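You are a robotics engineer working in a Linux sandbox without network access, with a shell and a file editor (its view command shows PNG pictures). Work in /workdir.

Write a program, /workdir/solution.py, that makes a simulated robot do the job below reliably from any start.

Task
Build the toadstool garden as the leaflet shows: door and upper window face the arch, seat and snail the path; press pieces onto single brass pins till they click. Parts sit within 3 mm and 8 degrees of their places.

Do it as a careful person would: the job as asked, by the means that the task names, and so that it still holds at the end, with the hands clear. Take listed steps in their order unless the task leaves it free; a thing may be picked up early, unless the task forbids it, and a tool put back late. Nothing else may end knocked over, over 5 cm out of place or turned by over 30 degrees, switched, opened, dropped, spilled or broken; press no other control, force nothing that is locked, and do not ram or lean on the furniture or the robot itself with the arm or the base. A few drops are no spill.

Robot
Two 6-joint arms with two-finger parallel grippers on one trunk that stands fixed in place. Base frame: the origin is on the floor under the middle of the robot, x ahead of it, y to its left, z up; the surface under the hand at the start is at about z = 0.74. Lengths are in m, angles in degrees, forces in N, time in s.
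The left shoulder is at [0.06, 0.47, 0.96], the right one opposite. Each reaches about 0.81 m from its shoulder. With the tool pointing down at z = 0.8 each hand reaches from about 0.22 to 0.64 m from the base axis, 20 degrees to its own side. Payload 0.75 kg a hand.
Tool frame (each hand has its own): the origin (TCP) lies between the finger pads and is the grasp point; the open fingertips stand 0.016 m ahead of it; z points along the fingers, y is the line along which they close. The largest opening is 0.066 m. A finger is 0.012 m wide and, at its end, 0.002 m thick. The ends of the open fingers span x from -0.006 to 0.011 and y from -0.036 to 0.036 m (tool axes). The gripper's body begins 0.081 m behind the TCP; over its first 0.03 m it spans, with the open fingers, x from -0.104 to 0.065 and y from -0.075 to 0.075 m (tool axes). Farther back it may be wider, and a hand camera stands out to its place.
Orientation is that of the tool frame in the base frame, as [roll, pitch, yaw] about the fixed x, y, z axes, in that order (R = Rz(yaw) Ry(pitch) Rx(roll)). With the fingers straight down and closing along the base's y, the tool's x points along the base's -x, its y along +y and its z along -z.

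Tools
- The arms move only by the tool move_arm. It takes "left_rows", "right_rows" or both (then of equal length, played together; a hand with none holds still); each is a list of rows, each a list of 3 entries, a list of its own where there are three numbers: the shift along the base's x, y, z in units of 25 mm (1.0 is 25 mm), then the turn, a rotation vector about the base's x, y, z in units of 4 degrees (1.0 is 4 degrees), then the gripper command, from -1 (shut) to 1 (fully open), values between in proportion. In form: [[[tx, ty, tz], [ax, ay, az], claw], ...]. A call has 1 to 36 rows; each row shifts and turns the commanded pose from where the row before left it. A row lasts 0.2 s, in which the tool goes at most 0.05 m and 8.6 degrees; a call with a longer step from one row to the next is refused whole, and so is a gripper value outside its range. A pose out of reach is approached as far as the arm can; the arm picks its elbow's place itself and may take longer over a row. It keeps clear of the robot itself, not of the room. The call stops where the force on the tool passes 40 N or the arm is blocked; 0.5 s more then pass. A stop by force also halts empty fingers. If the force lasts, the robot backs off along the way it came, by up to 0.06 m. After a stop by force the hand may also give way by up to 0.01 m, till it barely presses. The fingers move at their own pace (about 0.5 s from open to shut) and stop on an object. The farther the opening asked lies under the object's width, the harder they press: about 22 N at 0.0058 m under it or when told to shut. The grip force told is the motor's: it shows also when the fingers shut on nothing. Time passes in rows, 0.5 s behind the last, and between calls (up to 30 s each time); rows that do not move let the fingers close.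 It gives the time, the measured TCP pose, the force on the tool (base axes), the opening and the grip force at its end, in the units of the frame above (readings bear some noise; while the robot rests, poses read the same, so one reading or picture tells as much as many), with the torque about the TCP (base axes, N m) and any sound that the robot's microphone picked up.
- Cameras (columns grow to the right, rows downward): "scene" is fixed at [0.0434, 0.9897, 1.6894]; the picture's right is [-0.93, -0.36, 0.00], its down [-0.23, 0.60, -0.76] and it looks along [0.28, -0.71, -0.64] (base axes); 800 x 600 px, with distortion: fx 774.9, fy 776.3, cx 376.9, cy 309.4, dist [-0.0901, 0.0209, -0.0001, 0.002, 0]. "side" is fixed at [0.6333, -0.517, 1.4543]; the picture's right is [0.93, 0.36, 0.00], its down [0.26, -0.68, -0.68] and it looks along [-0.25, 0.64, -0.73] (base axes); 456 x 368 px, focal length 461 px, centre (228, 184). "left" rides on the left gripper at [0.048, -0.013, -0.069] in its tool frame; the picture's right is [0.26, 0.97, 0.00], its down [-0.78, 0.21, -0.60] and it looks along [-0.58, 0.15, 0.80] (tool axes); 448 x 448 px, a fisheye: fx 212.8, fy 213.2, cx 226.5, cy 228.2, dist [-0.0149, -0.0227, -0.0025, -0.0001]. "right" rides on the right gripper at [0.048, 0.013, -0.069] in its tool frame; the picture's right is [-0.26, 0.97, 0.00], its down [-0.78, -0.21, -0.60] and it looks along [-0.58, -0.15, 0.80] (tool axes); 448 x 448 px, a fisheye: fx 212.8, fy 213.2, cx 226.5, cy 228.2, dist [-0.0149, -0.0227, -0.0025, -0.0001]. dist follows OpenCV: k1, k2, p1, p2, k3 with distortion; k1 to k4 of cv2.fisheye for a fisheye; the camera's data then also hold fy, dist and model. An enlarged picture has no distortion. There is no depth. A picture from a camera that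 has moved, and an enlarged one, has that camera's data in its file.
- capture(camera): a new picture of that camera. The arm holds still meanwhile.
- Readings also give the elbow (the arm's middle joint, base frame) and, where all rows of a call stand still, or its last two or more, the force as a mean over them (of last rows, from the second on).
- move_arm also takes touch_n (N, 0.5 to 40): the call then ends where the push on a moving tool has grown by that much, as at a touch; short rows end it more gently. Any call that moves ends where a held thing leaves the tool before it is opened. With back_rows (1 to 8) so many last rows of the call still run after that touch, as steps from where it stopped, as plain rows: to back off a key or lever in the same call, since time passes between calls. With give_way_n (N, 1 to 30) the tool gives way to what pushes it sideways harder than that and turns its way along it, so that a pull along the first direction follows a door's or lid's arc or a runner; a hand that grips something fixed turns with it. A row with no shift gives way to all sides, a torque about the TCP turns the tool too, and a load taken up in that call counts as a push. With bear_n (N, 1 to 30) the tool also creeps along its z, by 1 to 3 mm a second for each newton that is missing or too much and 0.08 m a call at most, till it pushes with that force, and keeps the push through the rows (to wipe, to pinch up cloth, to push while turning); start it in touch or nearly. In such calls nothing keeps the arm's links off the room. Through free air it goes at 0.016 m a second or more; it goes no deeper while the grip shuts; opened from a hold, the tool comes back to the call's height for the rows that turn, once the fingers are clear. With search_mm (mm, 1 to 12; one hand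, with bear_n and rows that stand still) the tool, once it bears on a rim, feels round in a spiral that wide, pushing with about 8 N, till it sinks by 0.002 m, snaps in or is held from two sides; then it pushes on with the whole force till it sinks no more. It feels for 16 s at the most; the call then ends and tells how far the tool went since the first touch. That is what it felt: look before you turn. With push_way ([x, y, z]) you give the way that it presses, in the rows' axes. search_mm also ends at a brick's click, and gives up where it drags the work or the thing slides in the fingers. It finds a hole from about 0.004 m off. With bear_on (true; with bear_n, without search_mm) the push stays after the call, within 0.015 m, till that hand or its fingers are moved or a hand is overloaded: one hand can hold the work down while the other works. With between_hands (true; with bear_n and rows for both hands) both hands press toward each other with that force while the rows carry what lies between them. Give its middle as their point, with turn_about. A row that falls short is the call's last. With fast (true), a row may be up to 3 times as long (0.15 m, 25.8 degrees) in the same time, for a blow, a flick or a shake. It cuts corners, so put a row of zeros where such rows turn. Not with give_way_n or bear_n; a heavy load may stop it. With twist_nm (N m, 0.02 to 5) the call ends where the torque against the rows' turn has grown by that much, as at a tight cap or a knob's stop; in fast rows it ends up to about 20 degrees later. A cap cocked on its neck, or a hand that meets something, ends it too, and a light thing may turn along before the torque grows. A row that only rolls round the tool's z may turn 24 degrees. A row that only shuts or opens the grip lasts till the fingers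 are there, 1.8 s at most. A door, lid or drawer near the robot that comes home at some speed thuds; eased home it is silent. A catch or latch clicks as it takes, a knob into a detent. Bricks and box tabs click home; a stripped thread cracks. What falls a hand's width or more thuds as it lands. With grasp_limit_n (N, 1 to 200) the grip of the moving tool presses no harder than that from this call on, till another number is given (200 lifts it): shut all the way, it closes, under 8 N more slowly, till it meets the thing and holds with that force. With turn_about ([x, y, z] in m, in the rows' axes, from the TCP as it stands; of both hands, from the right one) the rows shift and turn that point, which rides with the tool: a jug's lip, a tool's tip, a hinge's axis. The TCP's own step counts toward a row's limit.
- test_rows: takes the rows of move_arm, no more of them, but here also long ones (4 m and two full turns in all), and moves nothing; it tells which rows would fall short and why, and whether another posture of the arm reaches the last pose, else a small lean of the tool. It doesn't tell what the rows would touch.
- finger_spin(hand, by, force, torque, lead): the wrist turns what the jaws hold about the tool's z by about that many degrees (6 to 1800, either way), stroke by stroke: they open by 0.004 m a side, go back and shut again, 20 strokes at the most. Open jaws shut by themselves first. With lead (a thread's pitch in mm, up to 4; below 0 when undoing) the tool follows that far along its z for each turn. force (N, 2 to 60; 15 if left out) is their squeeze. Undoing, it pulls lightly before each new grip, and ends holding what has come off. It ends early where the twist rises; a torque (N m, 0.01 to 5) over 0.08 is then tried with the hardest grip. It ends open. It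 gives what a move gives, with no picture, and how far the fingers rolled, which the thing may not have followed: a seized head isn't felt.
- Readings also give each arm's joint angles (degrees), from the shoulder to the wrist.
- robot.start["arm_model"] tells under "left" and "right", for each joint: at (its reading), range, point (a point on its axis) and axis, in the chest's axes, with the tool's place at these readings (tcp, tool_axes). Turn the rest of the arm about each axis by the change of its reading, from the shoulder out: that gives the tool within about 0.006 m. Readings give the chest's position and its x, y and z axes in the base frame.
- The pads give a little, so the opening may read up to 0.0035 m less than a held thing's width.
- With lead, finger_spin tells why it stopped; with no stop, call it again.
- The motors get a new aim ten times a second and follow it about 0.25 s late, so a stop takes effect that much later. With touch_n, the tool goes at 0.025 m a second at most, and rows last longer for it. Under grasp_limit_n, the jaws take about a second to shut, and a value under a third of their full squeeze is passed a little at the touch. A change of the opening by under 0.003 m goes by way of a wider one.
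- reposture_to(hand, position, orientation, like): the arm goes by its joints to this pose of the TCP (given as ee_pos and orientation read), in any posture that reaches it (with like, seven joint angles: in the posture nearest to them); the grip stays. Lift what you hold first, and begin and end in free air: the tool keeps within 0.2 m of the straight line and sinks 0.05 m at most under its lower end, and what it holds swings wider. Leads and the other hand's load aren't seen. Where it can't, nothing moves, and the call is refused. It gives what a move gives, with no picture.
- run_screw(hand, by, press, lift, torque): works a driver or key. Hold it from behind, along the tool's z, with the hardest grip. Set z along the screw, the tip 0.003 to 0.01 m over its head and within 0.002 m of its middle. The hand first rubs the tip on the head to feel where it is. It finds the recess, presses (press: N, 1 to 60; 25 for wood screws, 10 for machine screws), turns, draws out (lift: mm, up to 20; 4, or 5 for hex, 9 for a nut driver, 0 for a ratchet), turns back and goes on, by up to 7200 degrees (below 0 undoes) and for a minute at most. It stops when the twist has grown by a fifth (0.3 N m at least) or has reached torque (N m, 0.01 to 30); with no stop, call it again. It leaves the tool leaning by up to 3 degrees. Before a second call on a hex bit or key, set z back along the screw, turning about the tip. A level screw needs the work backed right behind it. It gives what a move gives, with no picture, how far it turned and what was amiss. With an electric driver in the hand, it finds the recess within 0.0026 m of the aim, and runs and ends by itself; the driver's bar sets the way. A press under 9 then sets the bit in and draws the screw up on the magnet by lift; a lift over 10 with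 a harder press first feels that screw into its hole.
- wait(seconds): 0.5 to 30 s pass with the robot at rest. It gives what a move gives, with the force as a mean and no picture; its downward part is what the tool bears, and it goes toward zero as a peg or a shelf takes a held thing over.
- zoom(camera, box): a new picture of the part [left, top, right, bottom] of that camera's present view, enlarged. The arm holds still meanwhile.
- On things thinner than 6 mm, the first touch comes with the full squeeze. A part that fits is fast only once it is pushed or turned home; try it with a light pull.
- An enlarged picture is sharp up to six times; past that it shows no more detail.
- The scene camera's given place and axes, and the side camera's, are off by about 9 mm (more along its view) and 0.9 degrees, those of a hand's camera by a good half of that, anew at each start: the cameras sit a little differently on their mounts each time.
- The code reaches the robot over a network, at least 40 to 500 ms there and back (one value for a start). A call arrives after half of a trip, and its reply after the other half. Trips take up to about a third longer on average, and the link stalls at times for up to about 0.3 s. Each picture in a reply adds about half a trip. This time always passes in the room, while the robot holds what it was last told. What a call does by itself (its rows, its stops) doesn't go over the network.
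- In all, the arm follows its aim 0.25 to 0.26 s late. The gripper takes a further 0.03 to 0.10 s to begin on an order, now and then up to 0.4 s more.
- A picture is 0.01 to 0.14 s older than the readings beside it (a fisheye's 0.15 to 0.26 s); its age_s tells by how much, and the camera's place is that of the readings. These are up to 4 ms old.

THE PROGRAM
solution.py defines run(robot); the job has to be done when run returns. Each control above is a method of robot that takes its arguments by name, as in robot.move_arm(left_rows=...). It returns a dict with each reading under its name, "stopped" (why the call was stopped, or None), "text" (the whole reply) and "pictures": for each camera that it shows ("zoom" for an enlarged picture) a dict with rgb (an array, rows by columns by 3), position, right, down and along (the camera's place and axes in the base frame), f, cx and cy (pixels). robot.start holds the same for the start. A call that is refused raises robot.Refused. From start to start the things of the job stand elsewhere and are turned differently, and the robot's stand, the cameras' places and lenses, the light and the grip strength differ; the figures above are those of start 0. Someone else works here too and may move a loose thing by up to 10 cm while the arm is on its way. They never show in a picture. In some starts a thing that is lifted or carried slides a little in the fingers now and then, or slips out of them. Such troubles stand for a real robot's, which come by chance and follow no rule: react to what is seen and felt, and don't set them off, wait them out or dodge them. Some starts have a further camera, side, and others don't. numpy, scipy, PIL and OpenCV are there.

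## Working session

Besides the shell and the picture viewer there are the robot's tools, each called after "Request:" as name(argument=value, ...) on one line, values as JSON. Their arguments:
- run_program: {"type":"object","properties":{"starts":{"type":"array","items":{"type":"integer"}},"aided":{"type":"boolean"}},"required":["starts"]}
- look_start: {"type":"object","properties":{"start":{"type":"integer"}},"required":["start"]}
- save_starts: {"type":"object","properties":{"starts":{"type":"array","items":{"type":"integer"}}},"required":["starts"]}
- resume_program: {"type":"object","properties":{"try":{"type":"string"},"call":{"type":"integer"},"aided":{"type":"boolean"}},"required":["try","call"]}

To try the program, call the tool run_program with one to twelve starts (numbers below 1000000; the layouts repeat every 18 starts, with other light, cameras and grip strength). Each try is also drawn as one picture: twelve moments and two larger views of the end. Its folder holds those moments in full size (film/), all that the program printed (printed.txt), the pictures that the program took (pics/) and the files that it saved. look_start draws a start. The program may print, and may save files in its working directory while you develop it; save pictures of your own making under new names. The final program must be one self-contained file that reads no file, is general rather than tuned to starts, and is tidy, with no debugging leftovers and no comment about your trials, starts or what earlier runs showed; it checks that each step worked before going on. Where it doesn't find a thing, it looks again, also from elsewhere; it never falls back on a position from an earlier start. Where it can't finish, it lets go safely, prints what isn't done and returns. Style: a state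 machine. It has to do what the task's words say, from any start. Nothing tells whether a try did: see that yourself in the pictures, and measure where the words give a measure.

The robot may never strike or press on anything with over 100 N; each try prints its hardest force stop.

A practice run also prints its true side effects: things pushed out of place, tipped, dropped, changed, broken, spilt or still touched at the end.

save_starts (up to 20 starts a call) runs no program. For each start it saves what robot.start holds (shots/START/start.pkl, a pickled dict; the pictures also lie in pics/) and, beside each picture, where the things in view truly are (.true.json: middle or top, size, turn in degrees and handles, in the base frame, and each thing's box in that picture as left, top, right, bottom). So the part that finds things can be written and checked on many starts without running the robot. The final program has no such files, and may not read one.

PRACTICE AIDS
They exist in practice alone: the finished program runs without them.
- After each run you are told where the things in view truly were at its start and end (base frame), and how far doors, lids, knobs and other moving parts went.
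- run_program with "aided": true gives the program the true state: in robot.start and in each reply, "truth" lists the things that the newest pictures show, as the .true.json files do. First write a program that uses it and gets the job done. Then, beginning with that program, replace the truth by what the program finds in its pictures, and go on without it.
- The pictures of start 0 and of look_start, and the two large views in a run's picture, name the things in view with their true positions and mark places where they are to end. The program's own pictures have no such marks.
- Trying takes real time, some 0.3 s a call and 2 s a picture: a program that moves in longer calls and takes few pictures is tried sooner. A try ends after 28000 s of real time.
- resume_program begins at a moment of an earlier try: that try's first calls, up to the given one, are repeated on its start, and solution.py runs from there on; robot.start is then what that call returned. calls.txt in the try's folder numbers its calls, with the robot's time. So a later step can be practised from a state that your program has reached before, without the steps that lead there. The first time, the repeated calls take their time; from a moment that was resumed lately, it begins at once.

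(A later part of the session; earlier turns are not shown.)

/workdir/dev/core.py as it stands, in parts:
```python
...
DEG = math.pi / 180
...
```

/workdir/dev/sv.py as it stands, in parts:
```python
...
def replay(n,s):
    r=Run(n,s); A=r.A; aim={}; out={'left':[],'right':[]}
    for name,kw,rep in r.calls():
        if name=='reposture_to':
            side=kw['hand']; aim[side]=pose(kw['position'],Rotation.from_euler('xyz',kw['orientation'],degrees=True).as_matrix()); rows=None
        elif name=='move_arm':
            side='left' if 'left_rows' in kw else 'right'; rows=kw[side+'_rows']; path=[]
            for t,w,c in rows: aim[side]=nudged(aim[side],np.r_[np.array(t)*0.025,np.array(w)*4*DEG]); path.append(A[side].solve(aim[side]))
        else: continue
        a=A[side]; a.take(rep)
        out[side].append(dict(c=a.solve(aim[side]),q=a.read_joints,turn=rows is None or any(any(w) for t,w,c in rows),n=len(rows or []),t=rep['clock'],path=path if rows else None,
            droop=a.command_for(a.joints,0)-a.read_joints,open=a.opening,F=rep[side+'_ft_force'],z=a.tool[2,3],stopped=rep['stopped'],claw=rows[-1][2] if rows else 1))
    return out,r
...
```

View /workdir/dev/v.png

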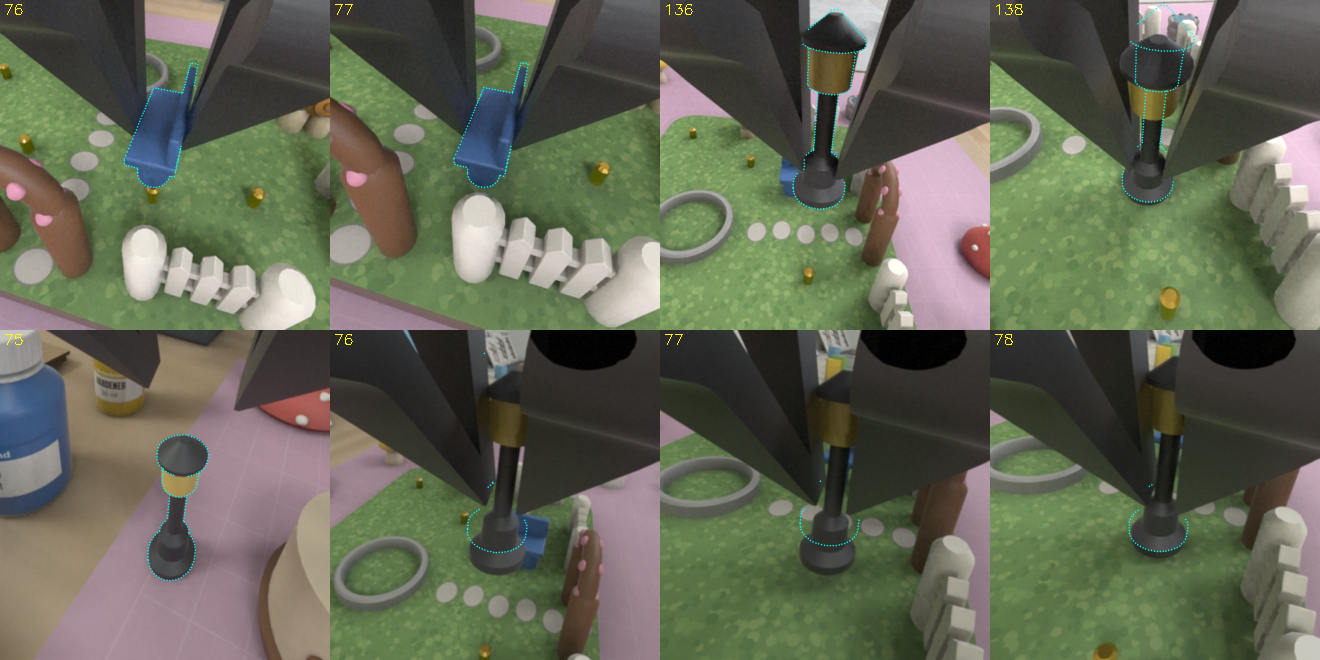

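```bash
cd /workdir && for s in 32 24 25; do grep -v "shot\|steer\|lawn" runs/017_start$s/log.txt | sed -n '/ITEM lamp/,$p' | head -13 | cut -d' ' -f2- | cut -c1-120; done; grep -A12 "ITEM.*lamp" runs/012_start14/log.txt | grep "ITEM\|shut"; grep -h "ITEM\|shut" runs/017_start25/log.txt | paste - - | awk '{for(i=1;i<=NF;i++){if($i=="tilt")t=$(i+1); if($i=="shut"){o=$(i+1);w=$(i+2)}} printf "%s t%d %s/%s; ", $3,t,o,w}'
```

```text
ITEM lamp (-28, -35, 0, 0) from [472.6 170.1] left [ 0.  0. 14.] tilt 30.0 head 15.0 cost 6.9
  look 0.94 [ 0.  -0.4  0.4 -0.  -0.   0. ]
  down [-0.1 -0.  -0.2 -0.3  0.6 -1.1]
  shut 11.9 11.6 [ 0.   0.  -0.4 -0.2  0.6 -1.2]
  held 0.14 63 [ 1.8  0.1  0.3 -0.4  0.4  0.6] 9.8
  held 0.05 49 [-0.1 -0.  -0.1  0.  -0.1 -0. ] 9.8
   ! None ['heard: snap']
  over [ 1.1 -0.2 11.6 -1.5 -0.6  0.7]
  in [ 1.4 -0.6 11.5 -1.8 -0.9  1.1] False
  feel 2 [ 1.9 -0.1 11.6 -1.7 -1.2  1.1] False
  feel 4 [ 2.   1.2 10.4 -1.1 -2.   0.6] False
  feel 6 [ 2.7  2.4  8.8 -0.4 -2.8  0.1] False
  RETRY
ITEM lamp (-28, -35, 0, 0) from [371.  -48.8] left [ 0.  0. 14.] tilt 20.0 head 0.0 cost 2.87
  look 0.93 [-0.2  0.   0.2  0.  -0.  -0. ]
  down [ 0.1  0.2  0.2 -0.2 -0.1  0.1]
  shut 11.2 11.6 [ 0.9 -1.4  1.2 -0.6 -0.4  0.3]
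  held 0.72 237 [-0.8 -0.2  1.2  2.5 -0.6 -0.1] 11.0
  held 0.62 234 [ 0.  -0.   0.  -0.2 -0.3  0.3] 10.8
  over [-0.1 -0.1  9.2 -0.3  0.7 -0.8]
  in [ 0.7 -0.1  6.7 -0.2  0.7 -0.4] False
  feel 2 [-0.4  1.1  4.6  0.   0.7 -0.4] False
  press 4 [-0.4  2.4  2.8  0.7  0.3 -0.6] False
  press 8 [ 0.4  3.6  1.5  1.6 -0.7 -1.5] False
  press 12 [ 0.4  3.4  1.5  2.6 -1.9 -2.7] False
  press 16 [ 0.3  3.4  1.4  4.  -3.6 -4.6] False
ITEM lamp (-28, -35, 0, 0) from [ 329.9 -140.5] left [ 0.  0. 14.] tilt 30.0 head -75.0 cost 2.75
  look 0.96 [-0.7  0.3  0.7  0.   0.   0. ]
  down [ 1.1  0.5  0.7 -0.9 -0.3 -1.1]
  shut 11.2 11.6 [ 1.1  0.1  0.6 -1.  -0.3 -0.9]
  held 0.64 268 [ 0.4 -0.1  1.  -1.2  0.  -2.8] 11.2
  held 0.51 261 [ 0.  -0.1 -0.1 -0.3 -0.5 -0.2] 11.2
  over [ 0.1  0.1  9.6 -0.1  0.8 -0.3]
  in [ 0.4 -0.8  7.8 -0.7  0.5 -0.1] False
  feel 2 [-0.1  0.7  4.8 -0.  -0.  -0.6] False
  press 4 [-0.1  1.3  2.6  1.  -0.9 -1.4] False
   ! None ['heard: snap']
  press 8 [ 0.1  1.2  0.8  2.1 -2.5 -2.6] True
  held 0.46 235 [-1.9  0.5  0.2  0.7 -2.2 -0.4] 10.9
472/305 ITEM 7 lamp left (0, 0, 14) tilt 30 cost 4.69
488/317   shut 11.2 25.3 [ 1.6 -0.1  1.  -0.2 -0.3  0.4]
fence t0 46.2/47.6; fence t10 10.1/11.6; fence t30 10.1/11.6; fence t20 10.1/11.6; fence t0 10.1/11.6; arch t20 10.1/11.4; snail t10 10.9/11.8; seat t20 15.0/15.6; seat t10 15.0/15.6; lamp t30 11.2/11.6; well t10 28.0/29.0; orange t40 25.9/27.0; orange t30 25.9/27.0; purple t40 25.9/27.0; yellow t20 25.5/27.0; tea t20 34.7/36.8; tree t20 30.4/31.0; tree t20 30.4/31.0; lower t30 54.6/55.0; upper t30 47.3/48.0; roof t30 19.6/20.0; small t30 33.3/34.0; 
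```

```bash
cd /workdir/dev && sed -i "s/F=rep\[side+'_ft_force'\],/F=rep[side+'_ft_force'],tau=a.slopes(np.zeros(3))@np.r_[rep[side+'_ft_force'],rep[side+'_ft_torque']],/" sv.py && python - <<'EOF'
from sv import *
np.set_printoptions(precision=2,suppress=True,linewidth=200)
for st in (24,25,26):
    o,r=replay(17,st)
    for side in o:
        L=[x for x in o[side] if x['n']==1]
        if len(L)<50: continue
        E=np.array([x['c']-x['q']-x['droop'] for x in L]); T=np.array([x['tau'] for x in L])
        print(st,side,len(L),'k',np.array([np.polyfit(E[:,j],T[:,j],1)[0] for j in range(6)]),'corr',np.array([np.corrcoef(E[:,j],T[:,j])[0,1] for j in range(6)]),'range',np.ptp(E,axis=0)/DEG)
o,r=replay(17,26); L=o['right']
for p,x in zip(L,L[1:]):
    if x['n']==1 and x['turn'] and 225<x['t']<275: print(x['t'],'e',(x['c']-x['q']-x['droop'])/DEG,'dq',(x['q']-p['q'])/DEG,'F',x['F'],'tau',x['tau'])
EOF
```

```text
24 left 781 k [ -67.29 -178.69 -176.34  -41.23  -42.21   -5.34] corr [-0.83 -0.72 -0.71 -0.78 -0.18 -0.53] range [3.72 5.19 3.7  3.57 2.46 1.77]
24 right 99 k [ -51.38  -79.38 -247.98  -20.6   -18.1    -9.11] corr [-0.42 -0.31 -0.88 -0.43 -0.06 -0.69] range [0.91 1.97 2.01 1.97 1.83 1.26]
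25 left 219 k [ -66.94  -95.32 -182.05   -4.84    1.15   -5.24] corr [-0.58 -0.48 -0.8  -0.14  0.01 -0.57] range [1.15 3.56 3.28 2.92 1.97 2.36]
25 right 208 k [ -53.6   -56.75 -176.45   -0.54    4.37   -6.53] corr [-0.53 -0.31 -0.77 -0.01  0.02 -0.64] range [1.   1.97 2.25 1.68 1.87 2.11]
26 right 84 k [ -78.19 -165.21 -219.04  -11.72    5.78   -6.21] corr [-0.61 -0.72 -0.88 -0.31  0.03 -0.48] range [0.99 2.62 2.19 2.22 1.45 1.22]
228.2 e [ 0.14  1.01  0.55 -0.94  0.49  0.45] dq [ 0.03  0.   -0.01 -0.19 -0.   -0.1 ] F [3.7, 4.0, 7.5] tau [-0.11 -4.84 -4.12  0.57 -1.18  0.02]
229.0 e [-0.02  1.41  0.82 -1.1   0.62  0.25] dq [ 0.2  -0.04 -0.05 -0.92  0.05  0.1 ] F [-1.5, 1.4, 9.2] tau [ 0.81 -4.97 -2.78  0.87 -0.37  0.24]
229.8 e [-0.21  1.77  1.1  -1.25  0.87  0.34] dq [ 0.39 -0.04 -0.11 -1.58  0.    0.  ] F [-1.4, 2.5, 11.0] tau [ 1.28 -6.15 -3.7   0.92 -0.63  0.08]
230.6 e [-0.4   2.16  1.38 -1.2   1.01  0.11] dq [ 0.57 -0.07 -0.16 -2.3   0.09  0.22] F [-1.2, 2.4, 15.2] tau [ 1.24 -8.36 -4.94  0.97 -0.82  0.03]
231.4 e [ 0.18 -0.04 -0.16 -0.09  0.12  0.33] dq [ 0.   -0.05 -0.02  0.    0.05  0.03] F [-2.3, -2.2, -1.5] tau [ 0.15  1.23  1.49 -0.19  0.53 -0.02]
269.6 e [ 0.22  0.69  0.94 -0.69 -0.44  0.12] dq [ 0.    0.01 -0.04 -0.2  -0.02 -0.24] F [0.8, 0.7, 8.2] tau [-0.17 -3.96 -2.39  0.91  0.27  0.05]
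270.3 e [ 0.23 -0.34  0.25  0.57 -0.05 -0.12] dq [-0.01 -0.   -0.02  0.    0.05  0.  ] F [0.2, -0.4, -1.1] tau [-0.27  0.4   0.15 -0.08 -0.25  0.  ]
```

```bash
cd /workdir && wc -l src/*.py dev/*.py && ls runs | tail -8
```

```text
    28 src/a_head.py
    63 src/b_geometry.py
    63 src/c_shapes.py
   173 src/d_kit.py
   207 src/e_vision.py
   112 src/f_lawn.py
   319 src/g_arm.py
   127 src/h_find.py
   220 src/i_room.py
   435 src/k_job.py
    37 dev/arm1.py
    39 dev/arm2.py
    16 dev/base0.py
    30 dev/base1.py
    64 dev/base2.py
    54 dev/base3.py
     9 dev/build.py
    16 dev/c2.py
    35 dev/cal2.py
    24 dev/cal3.py
    10 dev/carve.py
    30 dev/col.py
  1781 dev/core.py
    22 dev/det.py
    16 dev/det2.py
     8 dev/det3.py
    37 dev/e_kin.py
     9 dev/ed.py
    35 dev/efit.py
    41 dev/fric.py
    14 dev/fric2.py
    22 dev/fric3.py
    17 dev/fric4.py
    17 dev/fric5.py
     6 dev/head.py
    34 dev/hooks.py
   104 dev/k2.py
    38 dev/kin.py
     9 dev/m2.py
    25 dev/m3.py
    13 dev/m4.py
    68 dev/mfit.py
    26 dev/plan.py
    18 dev/rect.py
    35 dev/rv.py
    28 dev/sm.py
    15 dev/stiff.py
    18 dev/sv.py
    35 dev/sv2.py
    40 dev/t1.py
     8 dev/t2.py
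    36 dev/x_close.py
    14 dev/x_jit.py
    69 dev/x_survey.py
    75 dev/x_try.py
  4844 total
015_start24
015_start25
015_start32
016_start32
017_start24
017_start25
017_start26
017_start32
```

```bash
cd /workdir && cat src/a_head.py src/b_geometry.py src/c_shapes.py src/d_kit.py
```

```text
"""Builds the toadstool garden of the leaflet with two soft arms and their hand cameras.

The grass on the base serves as a ruler: it calibrates the arms and tells where a
camera is while a piece goes onto its pins. Pieces are found by fitting their
shapes to the pictures. Lengths are in metres and angles in radians, but the
shapes of the kit are given in millimetres.
"""
import functools
import itertools
import math
from dataclasses import dataclass, replace

import cv2
import numpy as np
from numpy.linalg import norm
from scipy.optimize import least_squares
from scipy.spatial import ConvexHull
from scipy.spatial.transform import Rotation

MM = 0.001
DEG = math.pi / 180
cv2.setNumThreads(1)


class Trouble(Exception):
    """A step did not work out."""


# ---------------------------------------------------------------- geometry

def rot(vector):
    return cv2.Rodrigues(np.asarray(vector, float))[0]


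def rot_log(matrix):
    sine = np.array([matrix[2, 1] - matrix[1, 2], matrix[0, 2] - matrix[2, 0], matrix[1, 0] - matrix[0, 1]]) / 2
    cosine, size = (np.trace(matrix) - 1) / 2, math.hypot(*sine) + 1e-12
    return sine * math.atan2(size, cosine) / size if cosine > -0.9 else Rotation.from_matrix(matrix).as_rotvec()


def pose(position=(0, 0, 0), turn=None):
    matrix = np.eye(4)
    matrix[:3, 3] = position
    if turn is not None:
        matrix[:3, :3] = turn
    return matrix


def upright(x, y, z, yaw=0.0):
    return pose((x, y, z), rot((0, 0, yaw)))


def inv(matrix):
    return pose(-matrix[:3, :3].T @ matrix[:3, 3], matrix[:3, :3].T)


def apply(matrix, points):
    return np.asarray(points, float) @ matrix[:3, :3].T + matrix[:3, 3]


def nudged(matrix, step):
    """The pose shifted by step[:3] and turned about its own origin by step[3:]."""
    return pose(matrix[:3, 3] + step[:3], rot(step[3:]) @ matrix[:3, :3])


def raised(matrix, height):
    return pose(matrix[:3, 3] + (0, 0, height), matrix[:3, :3])


def gap(start, end):
    """The step that nudges one pose into another."""
    return np.r_[end[:3, 3] - start[:3, 3], rot_log(end[:3, :3] @ start[:3, :3].T)]


def yaw_of(matrix):
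    return math.atan2(matrix[1, 0] - matrix[0, 1], matrix[0, 0] + matrix[1, 1])


def lean_of(matrix):
    return math.acos(np.clip(matrix[2, 2], -1, 1))


def wrap(angle, period=2 * math.pi):
    return (angle + period / 2) % period - period / 2


def hand_axes(heading, tilt):
    """Tool axes with the fingers leaning towards the heading and the camera trailing."""
    return rot((0, 0, heading)) @ rot((0, math.pi - tilt, 0))




# ---------------------------------------------------------------- shapes

class Solid:
    """A convex body of one colour; a shape is a list of these."""

    def __init__(self, colour, millimetres):
        points = np.asarray(millimetres, float) * MM
        hull = ConvexHull(points)
        self.colour = colour
        self.points = points[hull.vertices]
        self.planes = np.unique(hull.equations.round(6), axis=0).astype(np.float32)
        self.faces = points[hull.simplices]

    def entry(self, origin, rays):
        """How far along each ray the solid begins; infinite for a miss."""
        slope = rays.astype(np.float32) @ self.planes[:, :3].T
        room = -(self.planes @ np.append(origin, 1).astype(np.float32))
        reach = room / np.where(slope == 0, 1e-12, slope)
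        enter = np.where(slope < 0, reach, -np.inf).max(1)
        leave = np.where(slope >= 0, reach, np.inf).min(1)
        return np.where(enter < leave, enter, np.inf)


def skin(shape, spacing):
    """Points all over the surface of a shape."""
    points = []
    for face in np.concatenate([solid.faces for solid in shape]):
        count = int(norm(face - np.roll(face, 1, 0), axis=1).max() / spacing) + 1
        points.append(face[0] + (np.c_[np.triu_indices(count + 1)] / count) @ (face[1] - face[2], face[2] - face[0]))
    points = np.vstack(points)
    return points[np.unique((points / spacing).round(), axis=0, return_index=True)[1]]


def lathe(profile, x=0.0, y=0.0, sides=24):
    """Points of a body turned about the vertical through (x, y), from (radius, height) pairs."""
    angles = np.arange(sides) * 2 * math.pi / sides
    swell = 2 / (1 + math.cos(math.pi / sides))
    return np.array([(x + r * swell * math.cos(a), y + r * swell * math.sin(a), z)
                     for r, z in profile for a in angles])


def box(xs, ys, zs):
    return np.array(list(itertools.product(xs, ys, zs)), float)


def slab(length, width, corner, low, high):
    return np.vstack([lathe([(corner, low), (corner, high)], x, y, 40)
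                      for x in (corner - length / 2, length / 2 - corner)
                      for y in (corner - width / 2, width / 2 - corner)])


def rod(start, end, radius, sides=12):
    start, way = np.array(start, float), np.subtract(end, start)
    turn = Rotation.align_vectors([way], [(0, 0, 1)])[0].as_matrix()
    return lathe([(radius, 0), (radius, norm(way))], sides=sides) @ turn.T + start


def brass_pin(x, y, z=0.0):
    return Solid("brass", lathe([(2.5, z), (2.5, z + 7.8), (1.3, z + 9)], x, y, 12))


# ---------------------------------------------------------------- the kit

# The base's frame lies in the middle of the lawn, with y from the arch to the ring.
LAWN_SIZE = np.array([240, 170]) * MM
LAWN_HEIGHT = 18 * MM
RING = (0, 32)
PINS = [(-88, 58), (85, 60), (-72, 10), (-70, -36), (55, 8), (73, -34), (-28, -35),
        (33, -23), (33, -43), (93.5, 17), (106.5, 17)]
PINS += [(side * x, y) for side in (-1, 1)
         for x, y in ((106, -18), (106, -54), (37, -71), (73, -71), (14, -71))]
LAWN = [Solid("grass", slab(240, 170, 18, -0.8, 0))]
BASE = LAWN + [brass_pin(x, y) for x, y in PINS]
BASE += [Solid("stone", lathe([(1, 0), (1, 0.05)]) * (6.24, 5.16, 1) + (k % 2 * 2 - 1, -5.1 - 14.28 * k, 0))
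         for k in range(6)]
PLINTH = [Solid("brown", slab(240, 170, 18, -18, 0))]
BASE_SKIN = skin(BASE + [Solid("grey", lathe([(23, 0), (23, 7)], *RING))], 1.5 * MM)

# Each colour in shade and in full light, as seen by a camera that shows the grass as GRASS.
GRASS = np.array([90.0, 120.0, 66.0])
COLOURS = {
    "grass": [(40, 56, 32), (115, 148, 84)],
    "mat": [(60, 47, 54), (205, 164, 186)],
    "wood": [(63, 53, 40), (213, 182, 142)],
    "brass": [(70, 58, 15), (132, 103, 45), (203, 169, 100)],
    "stone": [(110, 105, 100), (190, 185, 175)],
    "black": [(16, 15, 16), (70, 70, 74)],
    "white": [(90, 86, 80), (250, 244, 234)],
    "grey": [(55, 53, 51), (150, 147, 145)],
    "beige": [(62, 53, 43), (132, 117, 98), (228, 208, 176)],
    "brown": [(36, 24, 18), (110, 76, 58)],
    "blue": [(22, 35, 58), (80, 114, 172)],
    "water": [(30, 49, 61), (62, 92, 111)],
    "fir": [(24, 37, 23), (52, 78, 52), (74, 108, 74)],
    "red": [(80, 31, 28), (162, 68, 61), (200, 98, 90)],
    "orange": [(90, 53, 25), (180, 109, 51), (225, 146, 88)],
    "yellow": [(120, 95, 30), (195, 161, 58), (232, 197, 97)],
    "amber": [(125, 104, 50), (185, 158, 95), (225, 200, 140)],
    "pane": [(75, 53, 24), (180, 140, 78)],
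    "purple": [(55, 40, 76), (110, 85, 149), (140, 115, 182)],
}


@dataclass
class Grip:
    """Where the pads meet a piece, in millimetres and degrees in the piece's frame."""
    spot: tuple
    width: float                # at the pads
    headings: tuple = tuple(range(0, 360, 15))
    skew: float = 0             # how far off these headings the hand may come
    flat: bool = False          # the pads turn the piece straight as they shut
    cost: float = 0.0


ALONG, ACROSS = (0, 180), (90, 270)


class Kind:
    """A sort of piece. Its frame lies in the middle of its foot; period is the turn after which it looks the same."""

    def __init__(self, name, key, shape, grips, period=0, depth=9, clicks=False):
        self.name, self.grips, self.clicks = name, grips, clicks
        self.colour, self.core = key[0], np.array([0, 0, key[1] * MM])
        self.shape = [Solid(colour, points) for colour, points in shape]
        self.period, self.depth = period * DEG, depth * MM
        self.skin = skin(self.shape, 1.5 * MM)
        self.height = self.skin[:, 2].max()
        self.radius = norm(self.skin[:, :2], axis=1).max()


def window(angle, radius, height):
    turn = rot((0, 0, angle * DEG)).T
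    return [("brown", rod((0, 1 - radius, height), (0, -0.6 - radius, height), 6.6, 16) @ turn),
            ("pane", rod((0, -radius, height), (0, -0.7 - radius, height), 5.2, 16) @ turn)]


def toadstool(colour):
    return Kind(colour + " toadstool", (colour, 26),
                [("beige", lathe([(9.2, 0), (9.2, 4), (7, 20)])),
                 (colour, lathe([(12.5, 20), (13.6, 23.5), (13.1, 27.5), (11.2, 31.5), (7.2, 34.5), (1, 36)]))],
                [Grip((0, 0, 24), 27)], clicks=True)


BOW = [(14 * math.cos(a), 0, 36.7 + 14 * math.sin(a)) for a in np.linspace(0, math.pi, 9)]
FENCE = Kind("fence", ("white", 16),
             [("white", lathe([(5.8, 0), (5.8, 26.7), (3.5, 29.7)], x)) for x in (-18, 18)]
             + [("white", np.r_[box((x - 2.6, x + 2.6), (-2.4, 2.4), (2.9, 24.8)), box((x,), (-2.4, 2.4), (27.6,))])
                for x in (-8, 0, 8)]
             + [("white", box((-13, 13), (-1.3, 1.3), (z - 1.4, z + 1.4))) for z in (9.2, 20.2)],
             [Grip((-18, 0, 17), 11.6, (0,), 24), Grip((18, 0, 17), 11.6, (180,), 24),
              Grip((18, 0, 17), 11.6, (0,)), Grip((-18, 0, 17), 11.6, (180,)),
              Grip((0, 0, 17), 47.6, ACROSS)], period=180)
ARCH = Kind("arch", ("brown", 50),
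            [("brown", lathe([(5.7, 0), (5.7, 35.7), (4.2, 36.7)], x)) for x in (-14, 14)]
            + [("brown", rod(start, end, 3.8)) for start, end in zip(BOW, BOW[1:])],
            [Grip((-14, 0, 22), 11.4, (0,), 36), Grip((14, 0, 22), 11.4, (180,), 36),
             Grip((14, 0, 24), 11.4, (0,)), Grip((-14, 0, 24), 11.4, (180,)),
             Grip((0, 0, 28), 39.4, ACROSS)], period=180)
SEAT = Kind("seat", ("blue", 15),
            [("blue", lathe([(5.7, 0), (5.7, 13.5)], x)) for x in (-10, 10)]
            + [("blue", box((-18, 18), (-7.8, 7.8), (12.7, 15.5))), ("blue", box((-18, 18), (5.2, 7.8), (15, 29.8)))],
            [Grip((0, 0, 15), 15.6, ALONG, 24, True), Grip((0, 3, 16), 36, ACROSS)], period=360)
SNAIL = Kind("snail", ("orange", 22),
             [("beige", lathe([(5.8, 0), (5.8, 10.9), (4, 12.7)], x)) for x in (-6.5, 6.5)]
             + [("orange", np.r_[rod((2.9, -3, 21.9), (2.9, 3, 21.9), 10.4, 24),
                                 rod((2.9, -4.4, 21.9), (2.9, 4.4, 21.9), 8.6, 24)]),
                ("beige", rod((-7, 0, 11.4), (-14, 0, 17.2), 3.9)), ("beige", rod((-14, 0, 17.2), (-17.5, 0, 21.8), 3.9))],
             [Grip((2.9, 0, 22), 11.8, ALONG, 24, True), Grip((-4, 0, 22), 34.7, ACROSS, cost=8)], period=360)
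LAMP = Kind("lamp", ("black", 56),
            [("black", lathe([(9.4, 0), (9.4, 2.8), (5.8, 5)])), ("black", lathe([(5.8, 5), (5.8, 13.7), (3, 17)])),
             ("black", lathe([(3, 17), (3, 41.6)], sides=12)), ("amber", lathe([(6.1, 41.6), (6.3, 53.8)])),
             ("black", lathe([(8.5, 53.8), (8.5, 54.8), (1, 61.8)]))],
            [Grip((0, 0, 14), 11.6)], clicks=True)
WELL = Kind("well", ("water", 20),
            [("grey", lathe([(14.5, 0), (15.1, 3), (15.1, 19.2), (14.5, 20.7)])),
             ("water", lathe([(10.5, 20), (10.5, 20.8)]))],
            [Grip((0, 0, 14), 29)], clicks=True)
TREE = Kind("tree", ("fir", 25),
            [("brown", lathe([(10.9, 0), (10.9, 2), (6, 11)])),
             ("fir", lathe([(12, 11.5), (16.2, 15.5), (16.2, 18.6), (10.9, 32)], sides=20)),
             ("fir", lathe([(13.9, 30), (13.9, 33.6), (8.3, 48)], sides=20)),
             ("fir", lathe([(9.5, 48), (1, 66)], sides=20))],
            [Grip((0, 0, 17), 31)], clicks=True)
TEA_LIGHT = Kind("tea light", ("white", 10),
                 [("white", lathe([(18.4, 0), (18.4, 15.4), (17.6, 16.2)], sides=32)),
                  ("amber", lathe([(3, 16.2), (4.3, 22), (0.7, 34)], sides=12))],
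                 [Grip((0, 0, 16), 36.8)], depth=7)
LOWER = Kind("lower storey", ("beige", 30),
             [("beige", lathe([(27.6, 0), (28.5, 10), (28.3, 25), (27, 46)], sides=36)),
              ("brown", np.r_[box((-8.5, 8.5), (-28.4, -27), (1, 25)), box((-2, 2), (-29.4, -27), (1, 29.5))])]
             + window(75, 28.3, 25.5) + window(-75, 28.3, 25.5),
             [Grip((0, 0, 39), 55)], period=360, depth=7)
UPPER = Kind("upper storey", ("beige", 36),
             [("beige", lathe([(22.4, 0), (22.4, 6)], sides=36)), ("brown", lathe([(28.3, 6), (28.3, 10)], sides=36)),
              ("beige", lathe([(25.4, 10), (23.5, 44)], sides=36)),
              ("beige", lathe([(5.7, 44), (5.7, 52.8), (4.5, 54)]))] + window(0, 24.6, 24),
             [Grip((0, 0, 37), 48)], period=360, depth=6)
ROOF = Kind("roof", ("red", 12),
            [("red", lathe([(46, 0), (47, 4), (44.9, 10), (40.5, 17), (33.2, 24), (23.4, 30), (15, 33.5), (9, 35)], sides=40)),
             ("beige", lathe([(10.5, 34), (10.1, 53)])), ("brass", lathe([(2.5, 53), (2.5, 60.8), (1.3, 62)], sides=12))],
            [Grip((0, 0, 45), 20)], depth=10)
CAP = Kind("small cap", ("red", 9),
           [("red", lathe([(16.9, 0), (17.6, 4), (17.4, 8), (15.1, 13), (11.2, 18), (5.4, 22)], sides=32)),
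            ("red", lathe([(4.2, 22), (0.8, 29)], sides=12))],
           [Grip((0, 0, 8.5), 34)], clicks=True)
ORANGE, PURPLE, YELLOW = (toadstool(colour) for colour in ("orange", "purple", "yellow"))

STOREYS = (LOWER, UPPER)
KINDS = [ROOF, UPPER, LOWER, TEA_LIGHT, TREE, CAP, WELL, SEAT, PURPLE, YELLOW, ORANGE, SNAIL, LAMP, ARCH, FENCE]


@dataclass(eq=False)
class Slot:
    """Where a piece belongs: the leaflet's step, and x, y, z and yaw on the base."""
    step: int
    kind: Kind
    spot: tuple

    @property
    def place(self):
        return upright(*np.multiply(self.spot, (MM, MM, MM, DEG)))


LEAFLET = [
    Slot(2, FENCE, (-106, -36, 0, 90)), Slot(2, FENCE, (106, -36, 0, 90)),
    Slot(2, FENCE, (-55, -71, 0, 0)), Slot(2, FENCE, (55, -71, 0, 0)), Slot(2, ARCH, (0, -71, 0, 0)),
    Slot(3, SNAIL, (100, 17, 0, 0)), Slot(3, SEAT, (33, -33, 0, -90)), Slot(3, LAMP, (-28, -35, 0, 0)),
    Slot(4, WELL, (73, -34, 0, 0)), Slot(4, ORANGE, (55, 8, 0, 0)),
    Slot(4, PURPLE, (-70, -36, 0, 0)), Slot(4, YELLOW, (-72, 10, 0, 0)),
    Slot(5, TEA_LIGHT, (*RING, 0, 0)), Slot(5, TREE, (-88, 58, 0, 0)), Slot(5, TREE, (85, 60, 0, 0)),
    Slot(6, LOWER, (*RING, 0, 0)),
    Slot(7, UPPER, (*RING, 40, 0)),
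    Slot(8, ROOF, (*RING, 84, 0)), Slot(9, CAP, (*RING, 137, 0)),
]
```

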